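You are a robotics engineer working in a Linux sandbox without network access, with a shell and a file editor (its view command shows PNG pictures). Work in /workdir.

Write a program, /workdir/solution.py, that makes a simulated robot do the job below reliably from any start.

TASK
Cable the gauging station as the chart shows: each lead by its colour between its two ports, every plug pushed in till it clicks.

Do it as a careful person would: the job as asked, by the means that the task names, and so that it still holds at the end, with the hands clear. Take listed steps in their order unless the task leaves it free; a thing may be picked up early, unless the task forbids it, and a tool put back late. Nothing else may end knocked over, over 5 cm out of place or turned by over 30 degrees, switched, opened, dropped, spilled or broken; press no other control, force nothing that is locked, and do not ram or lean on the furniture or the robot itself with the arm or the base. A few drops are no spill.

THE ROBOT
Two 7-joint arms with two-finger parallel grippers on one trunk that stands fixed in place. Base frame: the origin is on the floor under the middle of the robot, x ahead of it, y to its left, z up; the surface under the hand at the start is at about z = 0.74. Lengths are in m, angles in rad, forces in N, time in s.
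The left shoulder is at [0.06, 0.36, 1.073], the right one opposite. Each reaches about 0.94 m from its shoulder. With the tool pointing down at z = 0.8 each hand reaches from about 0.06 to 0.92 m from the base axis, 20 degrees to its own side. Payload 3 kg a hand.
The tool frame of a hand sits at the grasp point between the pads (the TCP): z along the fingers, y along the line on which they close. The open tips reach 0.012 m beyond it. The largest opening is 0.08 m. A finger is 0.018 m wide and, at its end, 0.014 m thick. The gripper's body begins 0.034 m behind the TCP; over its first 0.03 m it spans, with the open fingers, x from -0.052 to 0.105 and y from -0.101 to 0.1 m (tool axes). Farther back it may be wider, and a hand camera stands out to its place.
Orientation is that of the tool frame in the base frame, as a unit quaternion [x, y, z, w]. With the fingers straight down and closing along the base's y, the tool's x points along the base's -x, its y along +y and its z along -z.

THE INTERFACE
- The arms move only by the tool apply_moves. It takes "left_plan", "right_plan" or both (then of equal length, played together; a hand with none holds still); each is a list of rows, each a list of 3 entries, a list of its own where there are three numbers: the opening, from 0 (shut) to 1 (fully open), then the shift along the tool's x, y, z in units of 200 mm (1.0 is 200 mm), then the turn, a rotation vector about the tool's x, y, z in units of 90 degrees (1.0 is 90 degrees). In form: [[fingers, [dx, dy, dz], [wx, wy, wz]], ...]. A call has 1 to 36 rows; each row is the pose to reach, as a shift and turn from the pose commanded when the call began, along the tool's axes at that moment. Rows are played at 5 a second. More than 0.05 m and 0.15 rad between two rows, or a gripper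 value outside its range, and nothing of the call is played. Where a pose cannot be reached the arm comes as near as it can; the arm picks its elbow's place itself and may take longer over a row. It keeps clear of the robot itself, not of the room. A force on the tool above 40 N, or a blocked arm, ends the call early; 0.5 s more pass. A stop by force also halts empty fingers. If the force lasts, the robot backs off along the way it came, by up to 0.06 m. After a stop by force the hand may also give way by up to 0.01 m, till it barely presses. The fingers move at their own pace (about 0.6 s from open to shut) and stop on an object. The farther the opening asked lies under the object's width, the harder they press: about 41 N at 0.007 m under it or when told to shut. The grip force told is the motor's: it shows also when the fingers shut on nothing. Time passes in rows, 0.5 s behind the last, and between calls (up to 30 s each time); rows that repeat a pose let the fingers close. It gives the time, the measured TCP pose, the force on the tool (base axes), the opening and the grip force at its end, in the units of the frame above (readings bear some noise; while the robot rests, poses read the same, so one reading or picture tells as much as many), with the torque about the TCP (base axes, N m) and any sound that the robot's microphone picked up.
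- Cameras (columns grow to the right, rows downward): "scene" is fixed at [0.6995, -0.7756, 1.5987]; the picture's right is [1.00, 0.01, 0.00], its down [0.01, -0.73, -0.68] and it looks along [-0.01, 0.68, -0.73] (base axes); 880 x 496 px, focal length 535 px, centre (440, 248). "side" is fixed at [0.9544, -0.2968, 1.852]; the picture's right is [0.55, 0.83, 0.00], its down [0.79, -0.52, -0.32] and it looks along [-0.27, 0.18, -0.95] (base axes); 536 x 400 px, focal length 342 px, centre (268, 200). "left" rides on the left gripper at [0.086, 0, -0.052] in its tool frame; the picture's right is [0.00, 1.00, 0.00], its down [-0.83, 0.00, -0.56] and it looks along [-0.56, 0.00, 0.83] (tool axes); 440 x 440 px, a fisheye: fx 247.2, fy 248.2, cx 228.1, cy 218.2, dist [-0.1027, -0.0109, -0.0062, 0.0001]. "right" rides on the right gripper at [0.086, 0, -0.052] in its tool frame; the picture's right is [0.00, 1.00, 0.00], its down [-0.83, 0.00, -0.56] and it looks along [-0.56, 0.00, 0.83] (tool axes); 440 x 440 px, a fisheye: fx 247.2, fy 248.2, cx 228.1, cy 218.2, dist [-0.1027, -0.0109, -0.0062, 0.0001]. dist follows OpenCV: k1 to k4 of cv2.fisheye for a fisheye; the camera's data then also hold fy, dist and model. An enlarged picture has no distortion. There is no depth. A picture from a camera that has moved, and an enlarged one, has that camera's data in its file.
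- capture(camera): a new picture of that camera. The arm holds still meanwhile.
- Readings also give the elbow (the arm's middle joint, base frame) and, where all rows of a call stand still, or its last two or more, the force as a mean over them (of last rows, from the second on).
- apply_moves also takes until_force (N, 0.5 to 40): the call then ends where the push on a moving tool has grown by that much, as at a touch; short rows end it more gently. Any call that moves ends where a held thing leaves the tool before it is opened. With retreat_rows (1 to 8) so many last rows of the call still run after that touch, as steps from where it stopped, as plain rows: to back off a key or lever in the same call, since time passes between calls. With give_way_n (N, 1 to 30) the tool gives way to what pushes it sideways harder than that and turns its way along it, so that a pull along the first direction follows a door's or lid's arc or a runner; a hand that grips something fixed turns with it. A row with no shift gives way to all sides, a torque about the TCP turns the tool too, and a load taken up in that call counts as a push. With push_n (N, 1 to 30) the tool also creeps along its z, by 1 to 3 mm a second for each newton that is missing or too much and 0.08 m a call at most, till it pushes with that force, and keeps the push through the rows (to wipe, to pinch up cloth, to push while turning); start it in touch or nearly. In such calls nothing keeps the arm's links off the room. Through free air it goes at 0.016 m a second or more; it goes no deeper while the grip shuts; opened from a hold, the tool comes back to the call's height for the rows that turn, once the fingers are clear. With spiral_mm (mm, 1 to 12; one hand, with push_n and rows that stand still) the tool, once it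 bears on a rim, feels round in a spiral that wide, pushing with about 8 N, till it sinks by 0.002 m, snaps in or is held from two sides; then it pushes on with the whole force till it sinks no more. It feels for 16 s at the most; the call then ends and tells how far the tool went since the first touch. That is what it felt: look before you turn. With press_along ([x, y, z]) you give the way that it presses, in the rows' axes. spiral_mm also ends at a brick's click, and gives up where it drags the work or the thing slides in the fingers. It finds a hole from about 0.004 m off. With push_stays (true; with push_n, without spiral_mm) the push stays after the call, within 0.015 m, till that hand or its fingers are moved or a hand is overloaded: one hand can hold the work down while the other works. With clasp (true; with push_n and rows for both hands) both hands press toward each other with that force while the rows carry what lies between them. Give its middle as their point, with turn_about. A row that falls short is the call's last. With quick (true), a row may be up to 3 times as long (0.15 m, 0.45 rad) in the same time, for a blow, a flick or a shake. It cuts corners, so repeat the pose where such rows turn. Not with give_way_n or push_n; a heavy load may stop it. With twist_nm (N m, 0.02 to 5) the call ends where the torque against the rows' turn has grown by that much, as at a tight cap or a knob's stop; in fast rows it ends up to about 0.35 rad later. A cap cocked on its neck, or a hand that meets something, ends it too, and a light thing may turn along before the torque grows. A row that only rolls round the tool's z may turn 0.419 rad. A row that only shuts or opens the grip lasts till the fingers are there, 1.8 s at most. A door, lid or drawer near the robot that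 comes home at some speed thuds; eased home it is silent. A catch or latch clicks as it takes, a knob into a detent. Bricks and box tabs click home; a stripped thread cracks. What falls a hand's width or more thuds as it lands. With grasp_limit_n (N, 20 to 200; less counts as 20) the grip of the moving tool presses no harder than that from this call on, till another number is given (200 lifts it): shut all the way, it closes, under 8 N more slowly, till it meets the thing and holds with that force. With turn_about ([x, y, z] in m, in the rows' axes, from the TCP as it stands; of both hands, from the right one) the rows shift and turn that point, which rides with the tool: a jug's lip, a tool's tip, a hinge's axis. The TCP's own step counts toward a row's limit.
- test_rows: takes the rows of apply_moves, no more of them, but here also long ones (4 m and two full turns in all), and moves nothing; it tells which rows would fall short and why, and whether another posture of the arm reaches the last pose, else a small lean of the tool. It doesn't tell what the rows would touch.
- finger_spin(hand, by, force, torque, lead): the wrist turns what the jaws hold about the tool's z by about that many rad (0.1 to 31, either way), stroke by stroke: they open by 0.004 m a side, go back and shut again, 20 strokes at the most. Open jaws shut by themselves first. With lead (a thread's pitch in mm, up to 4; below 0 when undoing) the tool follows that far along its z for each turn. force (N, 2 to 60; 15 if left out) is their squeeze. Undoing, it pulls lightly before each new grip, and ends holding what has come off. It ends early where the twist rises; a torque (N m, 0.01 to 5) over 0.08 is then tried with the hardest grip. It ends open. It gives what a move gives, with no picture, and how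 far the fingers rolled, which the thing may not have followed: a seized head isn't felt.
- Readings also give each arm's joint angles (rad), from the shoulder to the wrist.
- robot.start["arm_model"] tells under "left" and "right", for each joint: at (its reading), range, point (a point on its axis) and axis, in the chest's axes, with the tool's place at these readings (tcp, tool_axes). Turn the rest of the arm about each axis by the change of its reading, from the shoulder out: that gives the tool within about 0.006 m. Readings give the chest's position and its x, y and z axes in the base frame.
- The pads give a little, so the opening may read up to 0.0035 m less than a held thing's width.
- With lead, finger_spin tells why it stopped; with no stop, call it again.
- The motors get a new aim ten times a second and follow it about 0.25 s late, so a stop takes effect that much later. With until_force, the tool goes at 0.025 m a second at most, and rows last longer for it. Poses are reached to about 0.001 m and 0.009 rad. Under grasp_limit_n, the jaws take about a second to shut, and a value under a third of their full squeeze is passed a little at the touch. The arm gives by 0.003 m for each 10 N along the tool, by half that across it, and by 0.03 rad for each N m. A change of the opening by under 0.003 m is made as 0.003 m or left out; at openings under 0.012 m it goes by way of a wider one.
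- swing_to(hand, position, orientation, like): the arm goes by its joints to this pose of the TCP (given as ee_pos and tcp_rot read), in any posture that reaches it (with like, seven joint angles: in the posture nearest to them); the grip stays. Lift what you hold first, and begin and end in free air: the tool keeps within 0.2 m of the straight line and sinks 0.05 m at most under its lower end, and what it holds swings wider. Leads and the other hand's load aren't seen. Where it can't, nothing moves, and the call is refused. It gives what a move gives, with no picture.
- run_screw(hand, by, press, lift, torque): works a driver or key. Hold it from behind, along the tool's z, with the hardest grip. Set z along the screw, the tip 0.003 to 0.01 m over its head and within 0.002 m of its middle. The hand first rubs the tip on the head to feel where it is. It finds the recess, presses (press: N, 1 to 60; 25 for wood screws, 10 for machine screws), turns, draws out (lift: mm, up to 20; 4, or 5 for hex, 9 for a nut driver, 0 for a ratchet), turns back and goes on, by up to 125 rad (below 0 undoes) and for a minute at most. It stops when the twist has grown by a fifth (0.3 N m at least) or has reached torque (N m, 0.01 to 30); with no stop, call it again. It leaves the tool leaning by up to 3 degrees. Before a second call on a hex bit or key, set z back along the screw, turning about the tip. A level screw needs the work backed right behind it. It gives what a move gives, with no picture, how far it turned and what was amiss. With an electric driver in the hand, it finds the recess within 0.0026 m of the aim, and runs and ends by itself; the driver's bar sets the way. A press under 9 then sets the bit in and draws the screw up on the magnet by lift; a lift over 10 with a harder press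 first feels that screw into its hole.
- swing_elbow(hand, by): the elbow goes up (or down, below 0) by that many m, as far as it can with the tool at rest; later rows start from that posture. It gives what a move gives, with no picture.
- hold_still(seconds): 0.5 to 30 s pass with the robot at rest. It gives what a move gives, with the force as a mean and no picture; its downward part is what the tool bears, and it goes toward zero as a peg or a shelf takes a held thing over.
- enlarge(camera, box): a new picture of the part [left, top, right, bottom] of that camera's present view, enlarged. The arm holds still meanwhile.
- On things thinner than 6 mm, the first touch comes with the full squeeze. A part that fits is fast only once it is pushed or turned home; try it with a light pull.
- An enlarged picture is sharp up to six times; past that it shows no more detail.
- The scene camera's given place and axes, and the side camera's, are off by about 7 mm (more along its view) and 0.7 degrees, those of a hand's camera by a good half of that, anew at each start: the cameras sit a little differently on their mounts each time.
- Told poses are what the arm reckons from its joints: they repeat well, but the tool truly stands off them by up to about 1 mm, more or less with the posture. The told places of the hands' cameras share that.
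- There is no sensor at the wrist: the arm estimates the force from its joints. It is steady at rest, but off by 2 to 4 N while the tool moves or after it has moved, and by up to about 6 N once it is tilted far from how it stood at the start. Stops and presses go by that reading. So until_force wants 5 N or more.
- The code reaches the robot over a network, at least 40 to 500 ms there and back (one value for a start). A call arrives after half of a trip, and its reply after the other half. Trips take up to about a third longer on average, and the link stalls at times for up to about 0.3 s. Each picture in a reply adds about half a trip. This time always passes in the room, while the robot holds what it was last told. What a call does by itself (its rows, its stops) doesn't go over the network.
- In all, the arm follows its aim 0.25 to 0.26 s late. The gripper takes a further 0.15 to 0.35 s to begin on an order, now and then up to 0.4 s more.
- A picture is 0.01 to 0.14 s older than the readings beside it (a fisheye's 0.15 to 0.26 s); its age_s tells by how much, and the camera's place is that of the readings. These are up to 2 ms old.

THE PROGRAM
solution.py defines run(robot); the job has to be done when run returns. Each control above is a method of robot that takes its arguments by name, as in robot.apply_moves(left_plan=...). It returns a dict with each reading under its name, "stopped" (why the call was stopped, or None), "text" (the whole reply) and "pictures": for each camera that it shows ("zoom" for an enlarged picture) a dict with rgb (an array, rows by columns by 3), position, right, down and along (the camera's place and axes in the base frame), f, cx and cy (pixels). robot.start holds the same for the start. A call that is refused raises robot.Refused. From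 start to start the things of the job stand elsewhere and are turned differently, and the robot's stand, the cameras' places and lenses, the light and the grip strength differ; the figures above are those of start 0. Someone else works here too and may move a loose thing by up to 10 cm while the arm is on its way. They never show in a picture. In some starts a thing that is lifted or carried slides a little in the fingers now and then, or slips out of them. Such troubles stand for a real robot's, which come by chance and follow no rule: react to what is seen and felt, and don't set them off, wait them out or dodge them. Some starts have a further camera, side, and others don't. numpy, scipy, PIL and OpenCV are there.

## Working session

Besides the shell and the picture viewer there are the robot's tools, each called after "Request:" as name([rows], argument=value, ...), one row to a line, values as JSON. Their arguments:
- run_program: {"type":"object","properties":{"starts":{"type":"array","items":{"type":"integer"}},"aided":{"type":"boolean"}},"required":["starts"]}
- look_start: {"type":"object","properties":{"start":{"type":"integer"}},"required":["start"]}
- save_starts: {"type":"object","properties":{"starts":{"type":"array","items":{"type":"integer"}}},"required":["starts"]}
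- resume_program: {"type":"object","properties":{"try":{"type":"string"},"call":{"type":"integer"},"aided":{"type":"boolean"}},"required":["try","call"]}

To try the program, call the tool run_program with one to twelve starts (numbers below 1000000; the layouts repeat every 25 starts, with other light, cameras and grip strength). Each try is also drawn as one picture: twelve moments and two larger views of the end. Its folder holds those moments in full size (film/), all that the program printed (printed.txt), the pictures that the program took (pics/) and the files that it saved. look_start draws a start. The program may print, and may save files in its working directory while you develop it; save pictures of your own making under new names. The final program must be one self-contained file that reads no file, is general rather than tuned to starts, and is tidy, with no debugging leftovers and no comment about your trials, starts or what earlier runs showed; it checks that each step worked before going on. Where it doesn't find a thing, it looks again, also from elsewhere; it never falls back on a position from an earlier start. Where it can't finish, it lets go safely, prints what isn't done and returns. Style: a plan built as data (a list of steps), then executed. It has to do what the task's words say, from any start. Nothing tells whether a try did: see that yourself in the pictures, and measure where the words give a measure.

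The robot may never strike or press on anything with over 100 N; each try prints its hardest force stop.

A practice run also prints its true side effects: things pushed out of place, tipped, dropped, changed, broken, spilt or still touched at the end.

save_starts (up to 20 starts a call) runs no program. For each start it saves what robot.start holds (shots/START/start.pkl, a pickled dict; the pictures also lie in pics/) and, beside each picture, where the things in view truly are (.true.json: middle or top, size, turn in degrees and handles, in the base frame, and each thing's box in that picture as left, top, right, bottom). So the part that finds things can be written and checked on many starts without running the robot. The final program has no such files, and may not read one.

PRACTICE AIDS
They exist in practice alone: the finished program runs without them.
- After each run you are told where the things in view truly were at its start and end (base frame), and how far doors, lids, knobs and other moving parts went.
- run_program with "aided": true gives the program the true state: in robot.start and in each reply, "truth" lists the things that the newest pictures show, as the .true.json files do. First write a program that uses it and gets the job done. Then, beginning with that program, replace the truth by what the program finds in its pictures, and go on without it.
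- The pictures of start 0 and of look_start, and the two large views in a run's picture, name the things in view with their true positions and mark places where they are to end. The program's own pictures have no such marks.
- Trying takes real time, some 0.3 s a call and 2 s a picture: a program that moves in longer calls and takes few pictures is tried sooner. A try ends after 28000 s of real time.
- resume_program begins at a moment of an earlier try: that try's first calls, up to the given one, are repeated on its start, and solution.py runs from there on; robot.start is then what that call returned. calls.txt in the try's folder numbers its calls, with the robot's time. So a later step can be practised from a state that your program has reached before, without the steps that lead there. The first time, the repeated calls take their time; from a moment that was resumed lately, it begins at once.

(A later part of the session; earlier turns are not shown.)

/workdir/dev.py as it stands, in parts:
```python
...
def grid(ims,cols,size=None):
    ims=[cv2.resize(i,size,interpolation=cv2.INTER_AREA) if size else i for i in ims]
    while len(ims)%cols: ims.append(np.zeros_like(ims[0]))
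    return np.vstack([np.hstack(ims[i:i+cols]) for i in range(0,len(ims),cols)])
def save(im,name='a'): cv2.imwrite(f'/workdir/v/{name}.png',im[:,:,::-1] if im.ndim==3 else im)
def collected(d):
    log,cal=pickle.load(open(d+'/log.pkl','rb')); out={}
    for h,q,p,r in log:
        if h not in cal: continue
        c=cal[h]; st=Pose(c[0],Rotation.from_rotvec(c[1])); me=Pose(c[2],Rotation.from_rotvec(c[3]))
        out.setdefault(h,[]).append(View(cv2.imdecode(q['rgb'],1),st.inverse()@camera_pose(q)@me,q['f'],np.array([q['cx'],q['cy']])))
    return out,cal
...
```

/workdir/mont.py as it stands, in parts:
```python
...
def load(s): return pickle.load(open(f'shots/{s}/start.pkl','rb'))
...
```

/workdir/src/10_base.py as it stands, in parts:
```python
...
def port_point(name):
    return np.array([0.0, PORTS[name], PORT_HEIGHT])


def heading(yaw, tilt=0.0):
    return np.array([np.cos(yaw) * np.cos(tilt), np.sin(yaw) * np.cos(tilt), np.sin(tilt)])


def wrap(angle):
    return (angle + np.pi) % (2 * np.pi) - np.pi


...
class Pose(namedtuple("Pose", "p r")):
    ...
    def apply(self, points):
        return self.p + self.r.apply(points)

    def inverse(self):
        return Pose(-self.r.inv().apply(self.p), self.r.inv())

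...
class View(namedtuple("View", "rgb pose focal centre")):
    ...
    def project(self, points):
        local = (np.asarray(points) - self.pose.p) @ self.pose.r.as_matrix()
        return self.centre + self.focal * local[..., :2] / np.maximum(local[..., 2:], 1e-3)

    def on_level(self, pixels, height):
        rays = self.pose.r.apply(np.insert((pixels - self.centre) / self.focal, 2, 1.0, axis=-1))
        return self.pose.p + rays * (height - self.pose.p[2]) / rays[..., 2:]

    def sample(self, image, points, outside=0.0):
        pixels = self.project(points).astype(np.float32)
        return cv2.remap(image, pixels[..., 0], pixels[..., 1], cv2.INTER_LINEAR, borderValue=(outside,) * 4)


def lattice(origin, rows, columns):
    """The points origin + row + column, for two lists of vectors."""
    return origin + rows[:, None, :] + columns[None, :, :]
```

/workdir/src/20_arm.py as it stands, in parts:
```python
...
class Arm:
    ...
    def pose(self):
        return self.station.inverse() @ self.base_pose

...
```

View /workdir/v/a.png

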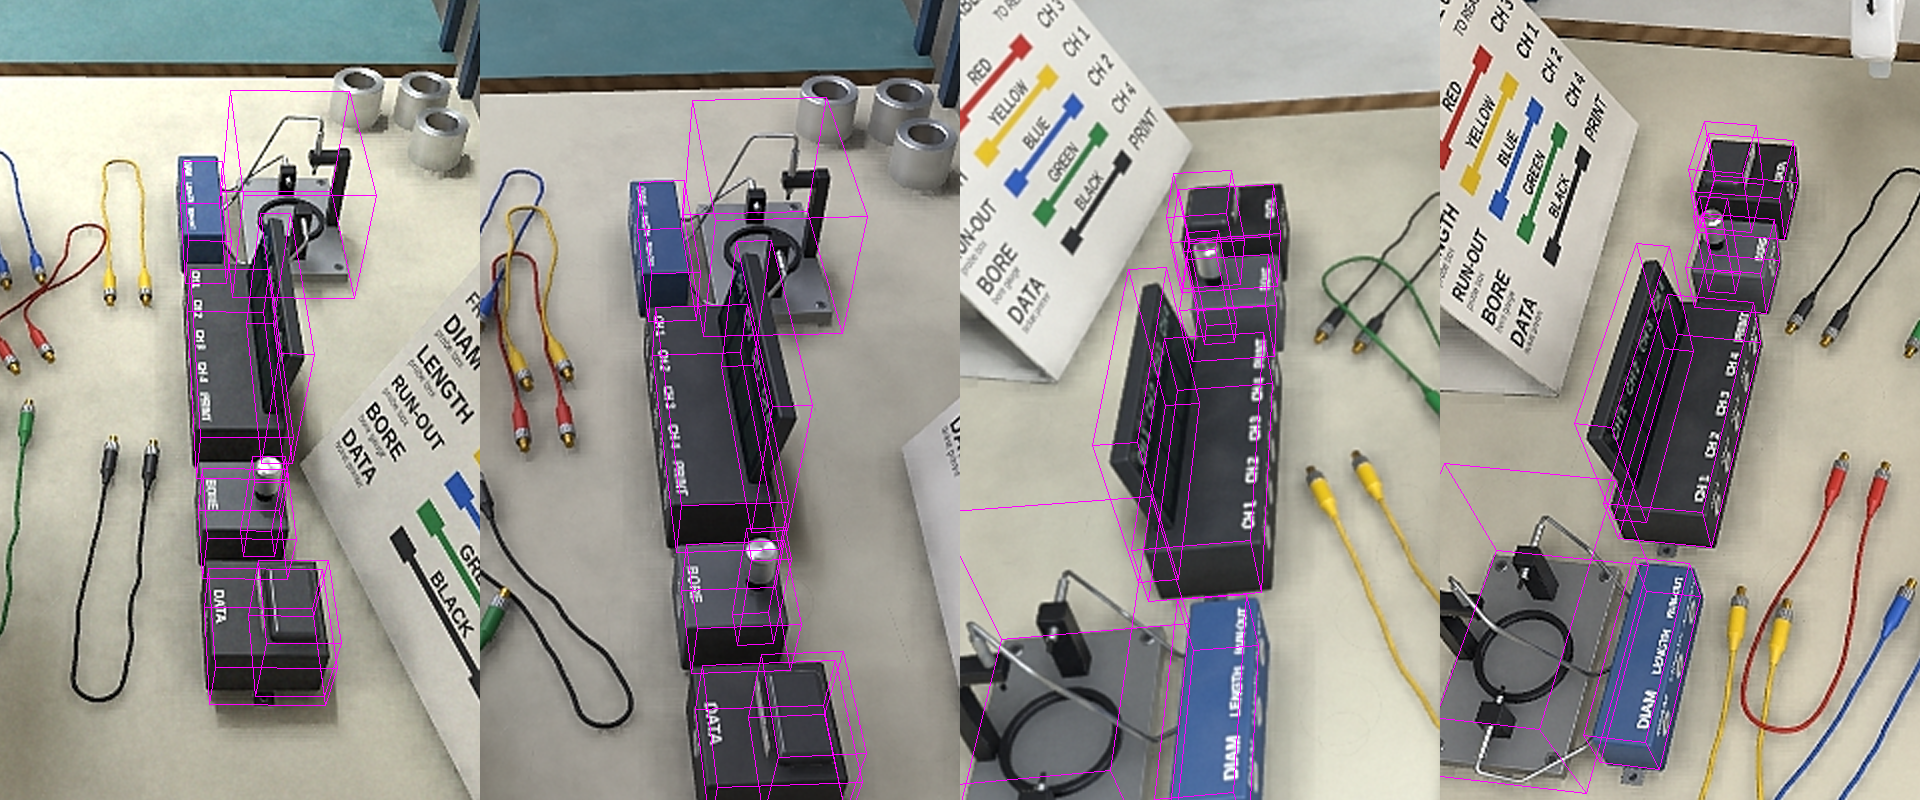

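```bash
cd /workdir; cat > src/15_shapes.py <<'E'
# ---------------------------------------------------------------------------------------------- the shapes

def block(xs, ys, zs):
    return np.array([[x, y, z] for x in xs for y in ys for z in zs])


BOXES = [block((0.0, 0.05), (0.176, 0.334), (0.0, 0.065)),
         block((0.0, 0.09), (-0.125, 0.125), (0.0, 0.065)),
         block((0.0, 0.08), (-0.245, -0.165), (0.0, 0.065)),
         block((0.0, 0.10), (-0.373, -0.277), (0.0, 0.065))]
FITTINGS = [block((0.066, 0.10), (-0.108, 0.108), (0.0, 0.16)),
            block((0.041, 0.07), (-0.22, -0.19), (0.0, 0.12)),
            block((0.040, 0.10), (-0.365, -0.285), (0.0, 0.088)),
            block((0.050, 0.09), (0.15, 0.36), (0.0, 0.068)),
            block((0.090, 0.22), (0.15, 0.36), (0.0, 0.17))]

# A plug from its cord to its pin: where each section starts and ends along the axis, with the radii there.
LEAD, COLLAR, PIN = 1, 2, 3
SECTIONS = [(LEAD, (-0.040, 0.0022), (-0.032, 0.0022)),
            (LEAD, (-0.032, 0.0031), (-0.023, 0.0046)),
            (LEAD, (-0.023, 0.0046), (-0.018, 0.0070)),
            (LEAD, (-0.018, 0.0070), (0.008, 0.0070)),
            (COLLAR, (0.008, 0.0075), (0.019, 0.0075)),
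            (PIN, (0.019, 0.0040), (0.0305, 0.0040))]
TAIL, COLLAR_END, TIP = -0.032, 0.019, 0.0305
AXIS_HEIGHT = 0.0072

FINGER_END, FINGER_THICKNESS, FINGER_HALF_WIDTH = 0.012, 0.014, 0.009


class Plug(namedtuple("Plug", "colour centre yaw tilt")):
    @property
    def axis(self):
        return heading(self.yaw, self.tilt)

    def at(self, along, across=0.0):
        return self.centre + np.multiply.outer(along, self.axis) + np.multiply.outer(across, heading(self.yaw + np.pi / 2))

    def moved(self, motion):
        axis = motion.r.apply(self.axis)
        return Plug(self.colour, motion.apply(self.centre), np.arctan2(axis[1], axis[0]), np.arcsin(axis[2]))


def seated_plug(colour, port):
    return Plug(colour, port_point(port) - (COLLAR_END + 0.0005) * X, 0.0, 0.0)


def finger_blocks(opening):
    """The convex parts of both fingers, in the tool frame."""
    parts = []
    for side in (-1.0, 1.0):
        def slab(inner, outer, z):
            return block((-FINGER_HALF_WIDTH, FINGER_HALF_WIDTH), side * (opening / 2 + np.array([inner, outer])), [z])

        parts += [np.vstack([slab(0.0, FINGER_THICKNESS, FINGER_END), slab(0.0, FINGER_THICKNESS, -0.006)]),
                  np.vstack([slab(0.008, FINGER_THICKNESS, -0.006), slab(0.018, 0.026, -0.024)]),
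                  np.vstack([slab(0.012, 0.026, -0.024), slab(0.012, 0.026, -0.037)])]
    return parts


def fill_hull(image, pixels, value):
    hull = cv2.convexHull(np.round(np.clip(pixels, -1e5, 1e5) * 16).astype(np.int32))
    cv2.fillConvexPoly(image, hull, value, shift=4)


def draw_plug(image, view, plug, swell=0.0):
    """Paints each part of the plug with its number, as the view would show it."""
    across = heading(plug.yaw + np.pi / 2)
    angles = np.linspace(0.0, 2 * np.pi, 24, endpoint=False)
    circle = np.outer(np.cos(angles), across) + np.outer(np.sin(angles), np.cross(plug.axis, across))
    ends = np.array([section[1:] for section in SECTIONS])
    rims = view.project(plug.at(ends[..., 0])[:, :, None] + (ends[..., 1, None, None] + swell) * circle)
    nearest = (view.pose.p - plug.centre) @ plug.axis
    for index in np.argsort(-np.maximum(ends[:, 0, 0] - nearest, nearest - ends[:, 1, 0])):
        fill_hull(image, rims[index].reshape(-1, 2), SECTIONS[index][0])
    return image


E
cat > src/40_plugs.py <<'E'
# --------------------------------------------------------------------------------------- finding the plugs

# Hues in the plane of log(red / green) and log(blue / green). The plugs' pins count as yellow.
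HUES = {"red": 0.0, "yellow": -1.35, "green": -2.6, "blue": 2.2}
COLOURS = (*HUES, "black")


def ramp(values, low, high):
    return np.clip((values - low) / (high - low), 0.0, 1.0)


def colour_shares(rgb, hidden, blur):
    """For each lead's colour, how surely each pixel has it. Colour and brightness are judged against the bench."""
    image = cv2.GaussianBlur(rgb.astype(np.float32), (0, 0), 0.6)
    logs = np.log(image + 6.0)
    chroma = (logs[..., 0] - logs[..., 1]) + 1j * (logs[..., 2] - logs[..., 1])
    light = image.mean(axis=2)
    pale = (np.abs(chroma) < 0.5) & ~hidden
    level = np.percentile(light[pale], 80) if pale.any() else 255.0
    bench = pale & (light > 0.42 * level)
    if bench.any():
        chroma = chroma - np.median(chroma.real[bench]) - 1j * np.median(chroma.imag[bench])
    weight = bench.astype(np.float32)
    local = (cv2.blur(light * weight, (blur, blur)) + 0.01 * level) / (cv2.blur(weight, (blur, blur)) + 0.02)
    nearest = np.argmin([np.abs(wrap(np.angle(chroma) - hue)) for hue in HUES.values()], axis=0)
    vivid = ramp(np.abs(chroma), 0.3, 0.65)
    shares = {colour: vivid * (nearest == index) for index, colour in enumerate(HUES)}
    shares["black"] = ramp(light / local, 0.62, 0.38) * ramp(np.abs(chroma), 0.6, 0.4)
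    return {colour: (share * ~hidden).astype(np.float32) for colour, share in shares.items()}


class Sight:
    """A view sorted by colour, without what the boxes, the seated plugs and the arm's own fingers cover."""

    def __init__(self, view, arm, seated=(), boxes=BOXES + FITTINGS):
        self.view = view
        cover = self.blank()
        fingers = [arm.pose.apply(part) for part in finger_blocks(arm.read("opening"))]
        for part in boxes + fingers:
            if ((part - view.pose.p) @ view.pose.r.apply(Z)).min() > 0.01:
                fill_hull(cover, view.project(part), 1)
        for plug in seated:
            draw_plug(cover, view, plug)
        self.scale = view.focal / max(view.pose.p[2], 0.1)
        self.hidden = cv2.dilate(cover, self.disc(0.0012)) > 0
        self.shares = colour_shares(view.rgb, self.hidden, int(0.05 * self.scale))
        self.anything = np.minimum(sum(self.shares.values()), 1.0)

    def blank(self):
        return np.zeros(self.view.rgb.shape[:2], np.uint8)

    def disc(self, radius):
        return cv2.getStructuringElement(cv2.MORPH_ELLIPSE, (2 * max(round(radius * self.scale), 1) + 1,) * 2)

    def shows(self, points):
        return self.view.sample((~self.hidden).astype(np.float32), np.reshape(points, (1, -1, 3)))[0] > 0.5

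    def evidence(self, colour):
        """Per pixel, how much it speaks for that colour: from -1 to 1, and little where other things may cover it."""
        share = self.shares[colour]
        return np.where(self.hidden, 0.0, 2 * share - 1 + 0.8 * (self.anything - share)).astype(np.float32)


def patch(along, across, weight):
    points = np.array([(a, side * c) for a in along for c in across for side in (-1, 1)]) / 1000.0
    return np.column_stack([points, np.full(len(points), weight / len(points))])


# Points about a lying plug, along and across it in mm, and how much the lead's colour or gold counts there.
LEAD_PATTERN = np.vstack([patch(range(-17, 8, 3), (1.5, 5.5), 0.36), patch(range(-38, -19, 3), (1.2,), 0.10),
                          patch((10, 13, 16), (1.5, 5), -0.12), patch(range(-16, 8, 4), (9.5,), -0.10),
                          patch((-31, -28, -25), (6.5,), -0.06)])
PIN_PATTERN = np.vstack([patch((21, 23.5, 26, 28.5), (1, 2.8), 0.18), patch((22, 26, 30), (6.5,), -0.03),
                         patch((14, 17, 33), (1.5,), -0.05)])


def spot_plugs(sight, colour):
    """The plugs of that colour that lie on the bench in this sight, each with its score, best first."""
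    view = sight.view
    layers = [(sight.evidence(colour), LEAD_PATTERN), (sight.evidence("yellow"), PIN_PATTERN)]

    def scores(centres, yaw):
        plug = Plug(colour, np.zeros(3), yaw, 0.0)
        return sum(view.sample(layer, lattice(0.0, centres, plug.at(*pattern[:, :2].T))) @ pattern[:, 2]
                   for layer, pattern in layers)

    disc = sight.disc(0.006).astype(np.float32)
    thick = cv2.filter2D(sight.shares[colour], -1, disc / disc.sum()) > 0.66
    stride = max(round(0.0015 * sight.scale), 1)
    pixels = np.argwhere(thick[::stride, ::stride])[:20000, ::-1] * stride
    if not len(pixels):
        return []
    centres = view.on_level(pixels, AXIS_HEIGHT)
    yaws = np.linspace(-np.pi, np.pi, 60, endpoint=False)
    table = np.array([scores(centres, yaw) for yaw in yaws])
    best, found = table.max(axis=0), []
    while best.max() > 0.42 and len(found) < 6:
        index = best.argmax()

        def unpack(steps):
            return centres[index] + 0.001 * np.r_[steps[:2], 0.0], yaws[table[:, index].argmax()] + 0.04 * steps[2]

        fit = descend(lambda steps: -scores(unpack(steps)[0][None], unpack(steps)[1])[0], 3)
        plug = Plug(colour, *unpack(fit.x), 0.0)
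        found.append((-fit.fun, plug))
        offsets = centres - plug.at(-0.005)
        along = offsets @ plug.axis
        best[(np.abs(along) < 0.03) & (np.linalg.norm(offsets - np.outer(along, plug.axis), axis=1) < 0.009)] = 0.0
        best[index] = 0.0
    return sorted(found, key=lambda item: -item[0])


def descend(cost, count):
    simplex = np.vstack([np.zeros(count), np.eye(count)])
    return minimize(cost, simplex[0], method="Nelder-Mead",
                    options={"initial_simplex": simplex, "xatol": 0.05, "fatol": np.inf, "maxfev": 100 * count})


def plug_scorer(sight, colour):
    """A function that tells how much of the sight a plug explains, in shares of a plug's area."""
    lead, pin = sight.evidence(colour), sight.evidence("yellow")

    def score(plug):
        labels = draw_plug(sight.blank(), sight.view, plug, swell=-0.4 / sight.scale)
        return sum(weight * cv2.mean(layer, mask)[0] * cv2.countNonZero(mask)
                   for weight, layer, mask in [(1.0, lead, cv2.compare(labels, LEAD, cv2.CMP_EQ)),
                                               (2.0, pin, cv2.compare(labels, PIN, cv2.CMP_EQ))])

    return score


def agreement(sight, plug):
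    """The shares of the plug's body and of its pin that the sight shows in the right colours."""
    labels = draw_plug(sight.blank(), sight.view, plug) * ~sight.hidden
    return tuple(float(sight.shares[colour][labels == part].sum() / max((labels == part).sum(), 20))
                 for part, colour in [(LEAD, plug.colour), (PIN, "yellow")])


def fit_plug(sights, vary, starts, stiffness):
    """The plug vary(steps) that explains the sights best. The stiffness holds each step back."""
    first = vary(np.zeros(len(stiffness)))
    scorers = [(plug_scorer(sight, first.colour), max(np.count_nonzero(draw_plug(sight.blank(), sight.view, first)), 1))
               for sight in sights]

    def cost(steps):
        plug = vary(steps)
        return stiffness @ steps ** 2 - sum(score(plug) / area for score, area in scorers)

    steps = min(np.array(starts, float), key=cost)
    for _ in range(2):
        steps = steps + descend(lambda more: cost(steps + more), len(steps)).x
    return vary(steps)


E
cat >> dev.py <<'E'
class FakeArm:
    def __init__(s,pose,op): s.pose,s.op=pose,op
    def read(s,n): return s.op
def overlay(sight,plugs=()):
    cols={'red':(255,0,0),'yellow':(255,255,0),'green':(0,255,0),'blue':(0,0,255),'black':(0,0,0)}
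    im=np.full(sight.view.rgb.shape,200.0)
    for c,s in sight.shares.items(): im=im*(1-s[...,None])+s[...,None]*np.array(cols[c])
    im[sight.hidden]=(120,100,140)
    im=im.astype(np.uint8); raw=sight.view.rgb.copy()
    for p in plugs:
        lab=draw_plug(sight.blank(),sight.view,p)
        e=cv2.morphologyEx(lab,cv2.MORPH_GRADIENT,np.ones((2,2),np.uint8))>0
        raw[e]=(255,0,255)
    return raw,im
def truth(s):
    th={}
    for f in glob.glob(f'/workdir/shots/{s%25}/pics/*.true.json'):
        for t in json.load(open(f))['things']:
            if 'plug' in t['name']: th[(t['name'],tuple(t['centre']))]=t
    return list(th.values())
E
cat > a.py <<'E'
from dev import *
import time
ims=[]
for s in range(3):
    d=f'runs/008_start{s}'; V,cal=collected(d); log,_=pickle.load(open(d+'/log.pkl','rb')); T=truth(s)
    for h in V:
        st=Pose(cal[h][0],Rotation.from_rotvec(cal[h][1])); L=[l for l in log if l[0]==h]
        for k in (6,7,8):
            t=time.time()
            S=Sight(V[h][k],FakeArm(st.inverse()@Pose(L[k][2],Rotation.from_quat(L[k][3])),0.08))
            F=[f for c in COLOURS for f in spot_plugs(S,c)]; out=''
            for sc,p in F:
                P=st.apply(p.centre); tt=min([t for t in T if t['name'].startswith(p.colour)],key=lambda t:np.linalg.norm(P-t['centre']))
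                out+=f" {p.colour[:3]} {sc:.2f} {np.linalg.norm((P-tt['centre'])[:2])*1000:.1f}mm {(np.degrees(p.yaw)-tt['yaw']+45)%90-45:.0f}|"
            print(s,h[0],k,f'{time.time()-t:.1f}s',out)
            if k<8 and s>0: ims+=overlay(S,[p for _,p in F])
save(grid(ims,4,(400,400)))
E
python3 a.py
```

```text
0 l 6 0.2s  red 0.90 2.9mm 4| red 0.88 3.2mm 2| yel 0.94 1.2mm 3| yel 0.93 1.1mm 3| blu 0.91 1.0mm 2| blu 0.87 1.1mm 5|
0 l 7 0.1s  yel 1.00 1.4mm 2| yel 0.99 0.6mm 2|
0 l 8 0.2s  red 0.96 3.6mm 2| red 0.59 1.1mm 3| yel 0.71 0.2mm 2| blu 0.97 1.5mm 2| blu 0.91 1.5mm 5|
0 r 6 0.1s  red 0.65 2.3mm 3| red 0.59 0.4mm -6| gre 0.76 1.6mm 3| gre 0.75 1.9mm 2| bla 0.72 0.8mm 3| bla 0.69 0.3mm 2|
0 r 7 0.1s  bla 0.90 0.6mm 3| bla 0.87 1.0mm 3|
0 r 8 0.1s  gre 0.89 3.1mm 3| gre 0.86 2.9mm 3| bla 0.44 0.6mm 4|
1 l 6 0.2s  red 0.89 3.5mm 4| red 0.87 2.8mm 4| yel 0.97 1.1mm 1| yel 0.95 1.9mm -7| blu 0.86 1.7mm 6| blu 0.84 0.9mm 1| bla 0.53 1.2mm 2|
1 l 7 0.1s  yel 1.00 2.3mm 1| yel 0.99 2.3mm -6|
1 l 8 0.2s  red 0.62 0.9mm 3| red 0.59 3.5mm 3| yel 1.00 1.7mm -7| blu 0.91 1.4mm 5| blu 0.88 0.7mm -1|
1 r 6 0.1s  red 0.81 0.4mm 3| red 0.77 1.1mm 5| gre 0.95 0.5mm -22| gre 0.94 0.6mm 6|
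1 r 7 0.1s  bla 0.70 1.6mm 4| bla 0.69 3.1mm 3|
1 r 8 0.1s  gre 1.00 0.7mm -22| gre 1.00 0.6mm 6|
2 l 6 0.2s  red 0.97 2.7mm 2| red 0.97 3.5mm 3| yel 0.96 3.2mm 3| yel 0.94 2.6mm 2| gre 0.90 2.6mm 4| gre 0.85 3.1mm 3| blu 0.88 1.6mm 4| blu 0.86 1.7mm 1|
2 l 7 0.2s  red 1.00 2.3mm 2| yel 1.00 3.0mm 2| yel 0.99 4.0mm 3|
2 l 8 0.1s  red 1.00 2.6mm 2| red 1.00 3.6mm 3| blu 0.78 1.4mm 1| blu 0.53 1.1mm -2|
2 r 6 0.1s  yel 0.70 2.0mm 2| gre 0.79 1.1mm 4| gre 0.78 0.6mm 2| bla 0.84 0.6mm 3| bla 0.82 0.5mm 6|
2 r 7 0.2s  gre 0.71 1.9mm 3| gre 0.61 0.7mm 3| bla 0.97 0.5mm 3| bla 0.96 0.9mm 6|
2 r 8 0.1s  gre 0.71 2.2mm 1| bla 0.95 1.2mm 6|
```

View /workdir/v/a.png

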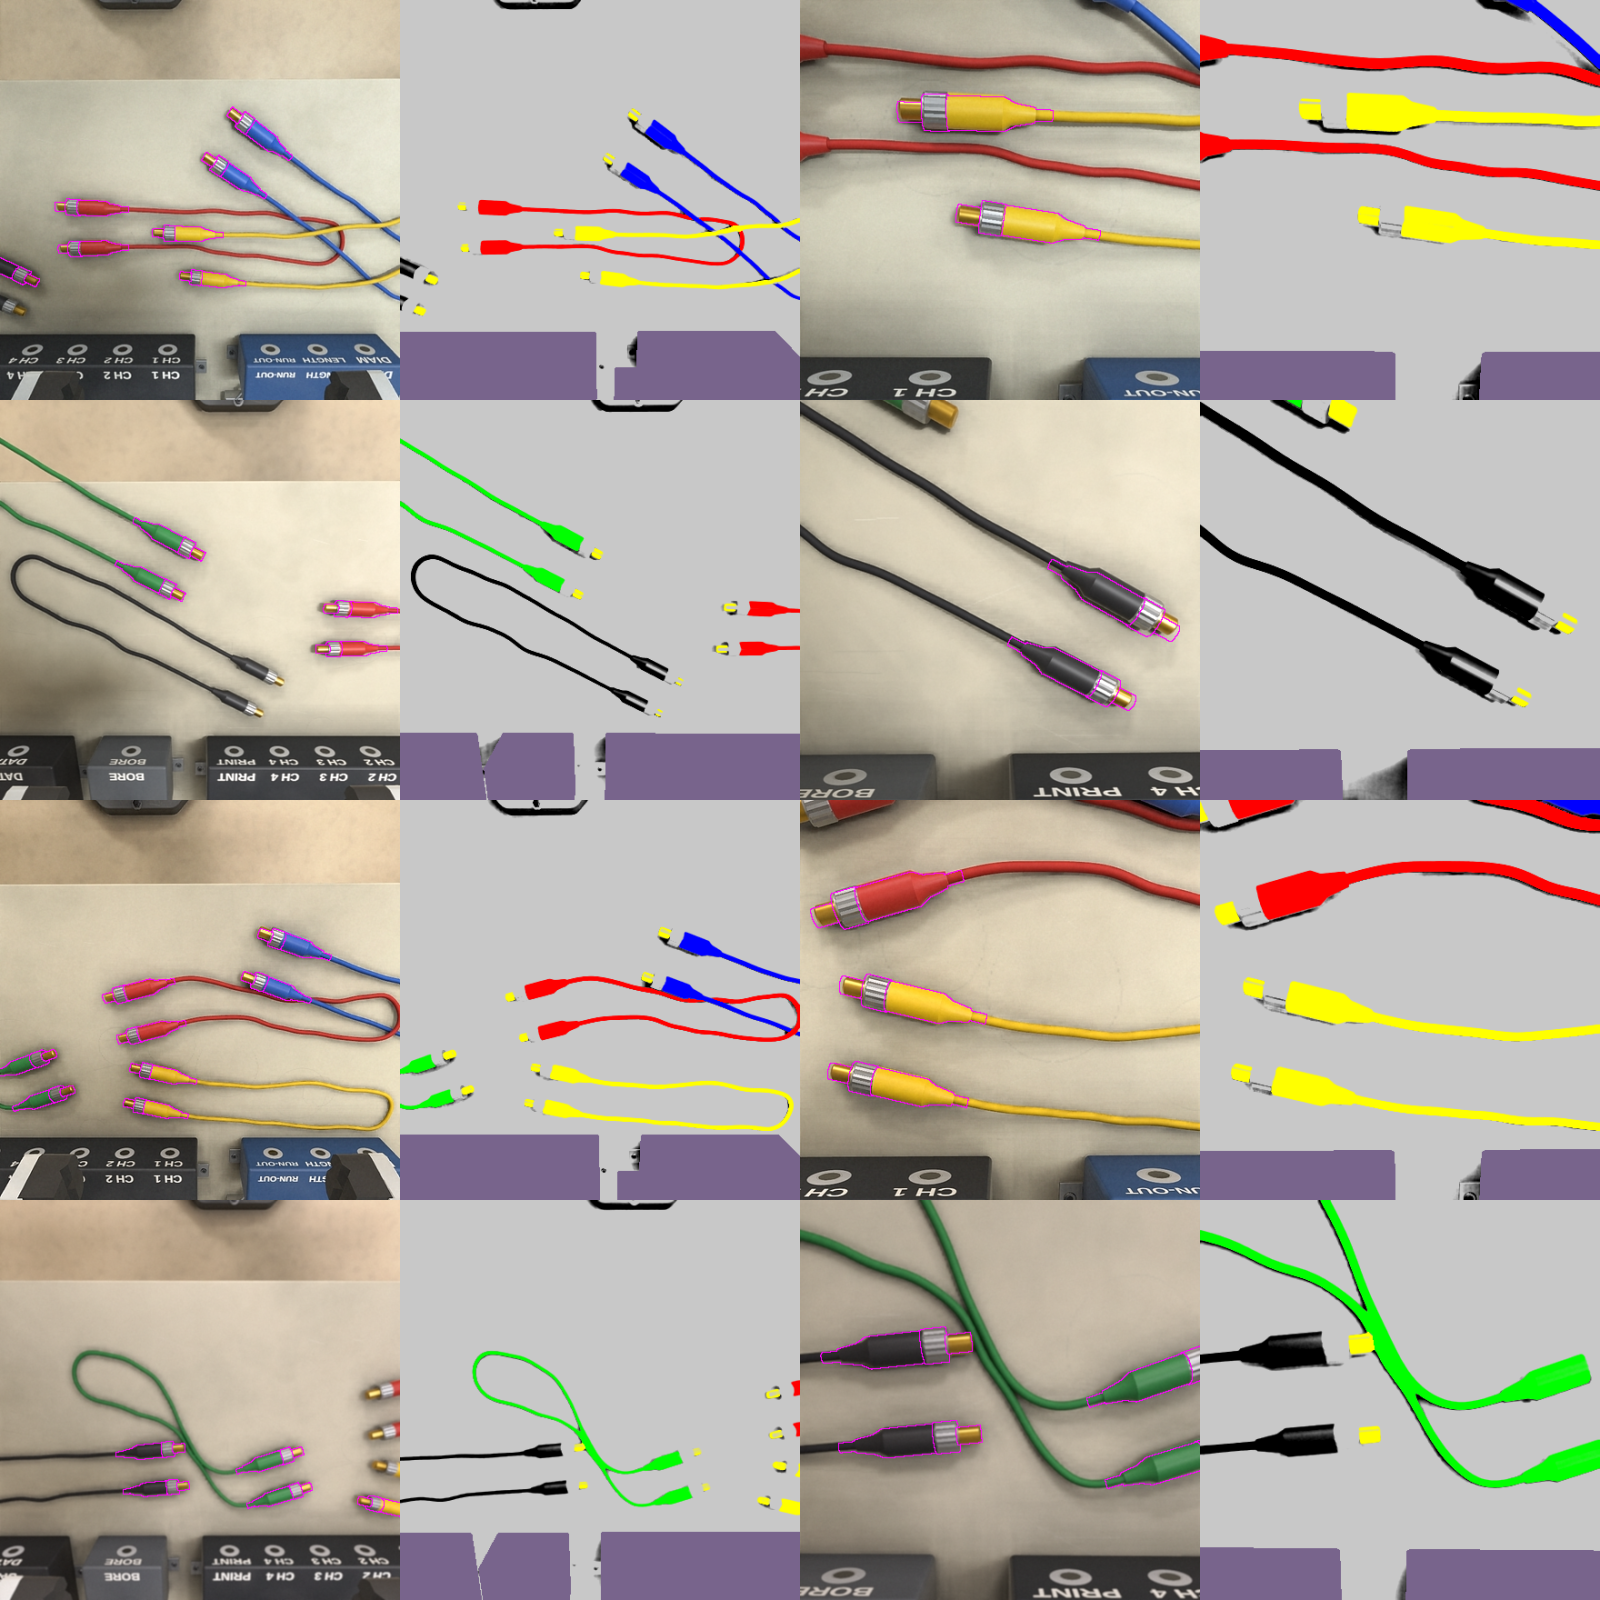

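```bash
cd /workdir && ls && wc -l src/*.py && cat src/10_base.py src/15_shapes.py
```

```text
a.py
cal0.pkl
dev.py
dev_collect.py
lib0.py
mont.py
pics
runs
shots
showlog.py
solution.py
src
start0
tile.py
tr.py
v
   91 src/10_base.py
   78 src/15_shapes.py
   95 src/20_arm.py
  111 src/30_station.py
  154 src/40_plugs.py
  529 total
"""Cable the gauging station as its chart shows.

Lengths are in metres and angles in radians. Most of the work is done in the station frame: its origin lies
on the bench under port CH 3, x points into the boxes, y to the left along their fronts and z up.
"""
from collections import namedtuple

import cv2
import numpy as np
from scipy import ndimage
from scipy.optimize import least_squares, minimize
from scipy.spatial.transform import Rotation

# ------------------------------------------------------------------------------------------- the hardware

BENCH_HEIGHT = 0.74
PORT_HEIGHT = 0.035
PORTS = {"DIAM": 0.305, "LENGTH": 0.255, "RUN-OUT": 0.205, "CH 1": 0.096, "CH 2": 0.048, "CH 3": 0.0,
         "CH 4": -0.048, "PRINT": -0.096, "BORE": -0.205, "DATA": -0.325}
RING_RADII = (0.0047, 0.0100)

FULL_OPENING = 0.08
SIDES = {"left": 1.0, "right": -1.0}
X, Y, Z = np.eye(3)


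class Failed(Exception):
    """A step did not work out."""


def port_point(name):
    return np.array([0.0, PORTS[name], PORT_HEIGHT])


def heading(yaw, tilt=0.0):
    return np.array([np.cos(yaw) * np.cos(tilt), np.sin(yaw) * np.cos(tilt), np.sin(tilt)])


def wrap(angle):
    return (angle + np.pi) % (2 * np.pi) - np.pi


def attitude(yaw=0.0, pitch=0.0, lean=0.0):
    """Fingers down and the camera behind them, pitched forward, leant about the heading, turned to it."""
    return Rotation.from_euler("ZXY", [yaw, lean, np.pi - pitch])


class Pose(namedtuple("Pose", "p r")):
    def __matmul__(self, other):
        return Pose(self.apply(other.p), self.r * other.r)

    def apply(self, points):
        return self.p + self.r.apply(points)

    def inverse(self):
        return Pose(-self.r.inv().apply(self.p), self.r.inv())

    def shifted(self, by):
        return Pose(self.p + by, self.r)


def level_pose(x, y, z, yaw):
    return Pose(np.array([x, y, z]), Rotation.from_rotvec(yaw * Z))


def camera_pose(picture):
    axes = np.column_stack([picture["right"], picture["down"], picture["along"]])
    return Pose(np.array(picture["position"], float), Rotation.from_matrix(axes))


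class View(namedtuple("View", "rgb pose focal centre")):
    """A picture without distortion and the pose of its camera."""

    def project(self, points):
        local = (np.asarray(points) - self.pose.p) @ self.pose.r.as_matrix()
        return self.centre + self.focal * local[..., :2] / np.maximum(local[..., 2:], 1e-3)

    def on_level(self, pixels, height):
        rays = self.pose.r.apply(np.insert((pixels - self.centre) / self.focal, 2, 1.0, axis=-1))
        return self.pose.p + rays * (height - self.pose.p[2]) / rays[..., 2:]

    def sample(self, image, points, outside=0.0):
        pixels = self.project(points).astype(np.float32)
        return cv2.remap(image, pixels[..., 0], pixels[..., 1], cv2.INTER_LINEAR, borderValue=(outside,) * 4)


def lattice(origin, rows, columns):
    """The points origin + row + column, for two lists of vectors."""
    return origin + rows[:, None, :] + columns[None, :, :]


# ---------------------------------------------------------------------------------------------- the shapes

def block(xs, ys, zs):
    return np.array([[x, y, z] for x in xs for y in ys for z in zs])


BOXES = [block((0.0, 0.05), (0.176, 0.334), (0.0, 0.065)),
         block((0.0, 0.09), (-0.125, 0.125), (0.0, 0.065)),
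         block((0.0, 0.08), (-0.245, -0.165), (0.0, 0.065)),
         block((0.0, 0.10), (-0.373, -0.277), (0.0, 0.065))]
FITTINGS = [block((0.066, 0.10), (-0.108, 0.108), (0.0, 0.16)),
            block((0.041, 0.07), (-0.22, -0.19), (0.0, 0.12)),
            block((0.040, 0.10), (-0.365, -0.285), (0.0, 0.088)),
            block((0.050, 0.09), (0.15, 0.36), (0.0, 0.068)),
            block((0.090, 0.22), (0.15, 0.36), (0.0, 0.17))]

# A plug from its cord to its pin: where each section starts and ends along the axis, with the radii there.
LEAD, COLLAR, PIN = 1, 2, 3
SECTIONS = [(LEAD, (-0.040, 0.0022), (-0.032, 0.0022)),
            (LEAD, (-0.032, 0.0031), (-0.023, 0.0046)),
            (LEAD, (-0.023, 0.0046), (-0.018, 0.0070)),
            (LEAD, (-0.018, 0.0070), (0.008, 0.0070)),
            (COLLAR, (0.008, 0.0075), (0.019, 0.0075)),
            (PIN, (0.019, 0.0040), (0.0305, 0.0040))]
TAIL, COLLAR_END, TIP = -0.032, 0.019, 0.0305
AXIS_HEIGHT = 0.0072

FINGER_END, FINGER_THICKNESS, FINGER_HALF_WIDTH = 0.012, 0.014, 0.009


class Plug(namedtuple("Plug", "colour centre yaw tilt")):
    @property
    def axis(self):
        return heading(self.yaw, self.tilt)

    def at(self, along, across=0.0):
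        return self.centre + np.multiply.outer(along, self.axis) + np.multiply.outer(across, heading(self.yaw + np.pi / 2))

    def moved(self, motion):
        axis = motion.r.apply(self.axis)
        return Plug(self.colour, motion.apply(self.centre), np.arctan2(axis[1], axis[0]), np.arcsin(axis[2]))


def seated_plug(colour, port):
    return Plug(colour, port_point(port) - (COLLAR_END + 0.0005) * X, 0.0, 0.0)


def finger_blocks(opening):
    """The convex parts of both fingers, in the tool frame."""
    parts = []
    for side in (-1.0, 1.0):
        def slab(inner, outer, z):
            return block((-FINGER_HALF_WIDTH, FINGER_HALF_WIDTH), side * (opening / 2 + np.array([inner, outer])), [z])

        parts += [np.vstack([slab(0.0, FINGER_THICKNESS, FINGER_END), slab(0.0, FINGER_THICKNESS, -0.006)]),
                  np.vstack([slab(0.008, FINGER_THICKNESS, -0.006), slab(0.018, 0.026, -0.024)]),
                  np.vstack([slab(0.012, 0.026, -0.024), slab(0.012, 0.026, -0.037)])]
    return parts


def fill_hull(image, pixels, value):
    hull = cv2.convexHull(np.round(np.clip(pixels, -1e5, 1e5) * 16).astype(np.int32))
    cv2.fillConvexPoly(image, hull, value, shift=4)


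def draw_plug(image, view, plug, swell=0.0):
    """Paints each part of the plug with its number, as the view would show it."""
    across = heading(plug.yaw + np.pi / 2)
    angles = np.linspace(0.0, 2 * np.pi, 24, endpoint=False)
    circle = np.outer(np.cos(angles), across) + np.outer(np.sin(angles), np.cross(plug.axis, across))
    ends = np.array([section[1:] for section in SECTIONS])
    rims = view.project(plug.at(ends[..., 0])[:, :, None] + (ends[..., 1, None, None] + swell) * circle)
    nearest = (view.pose.p - plug.centre) @ plug.axis
    for index in np.argsort(-np.maximum(ends[:, 0, 0] - nearest, nearest - ends[:, 1, 0])):
        fill_hull(image, rims[index].reshape(-1, 2), SECTIONS[index][0])
    return image
```

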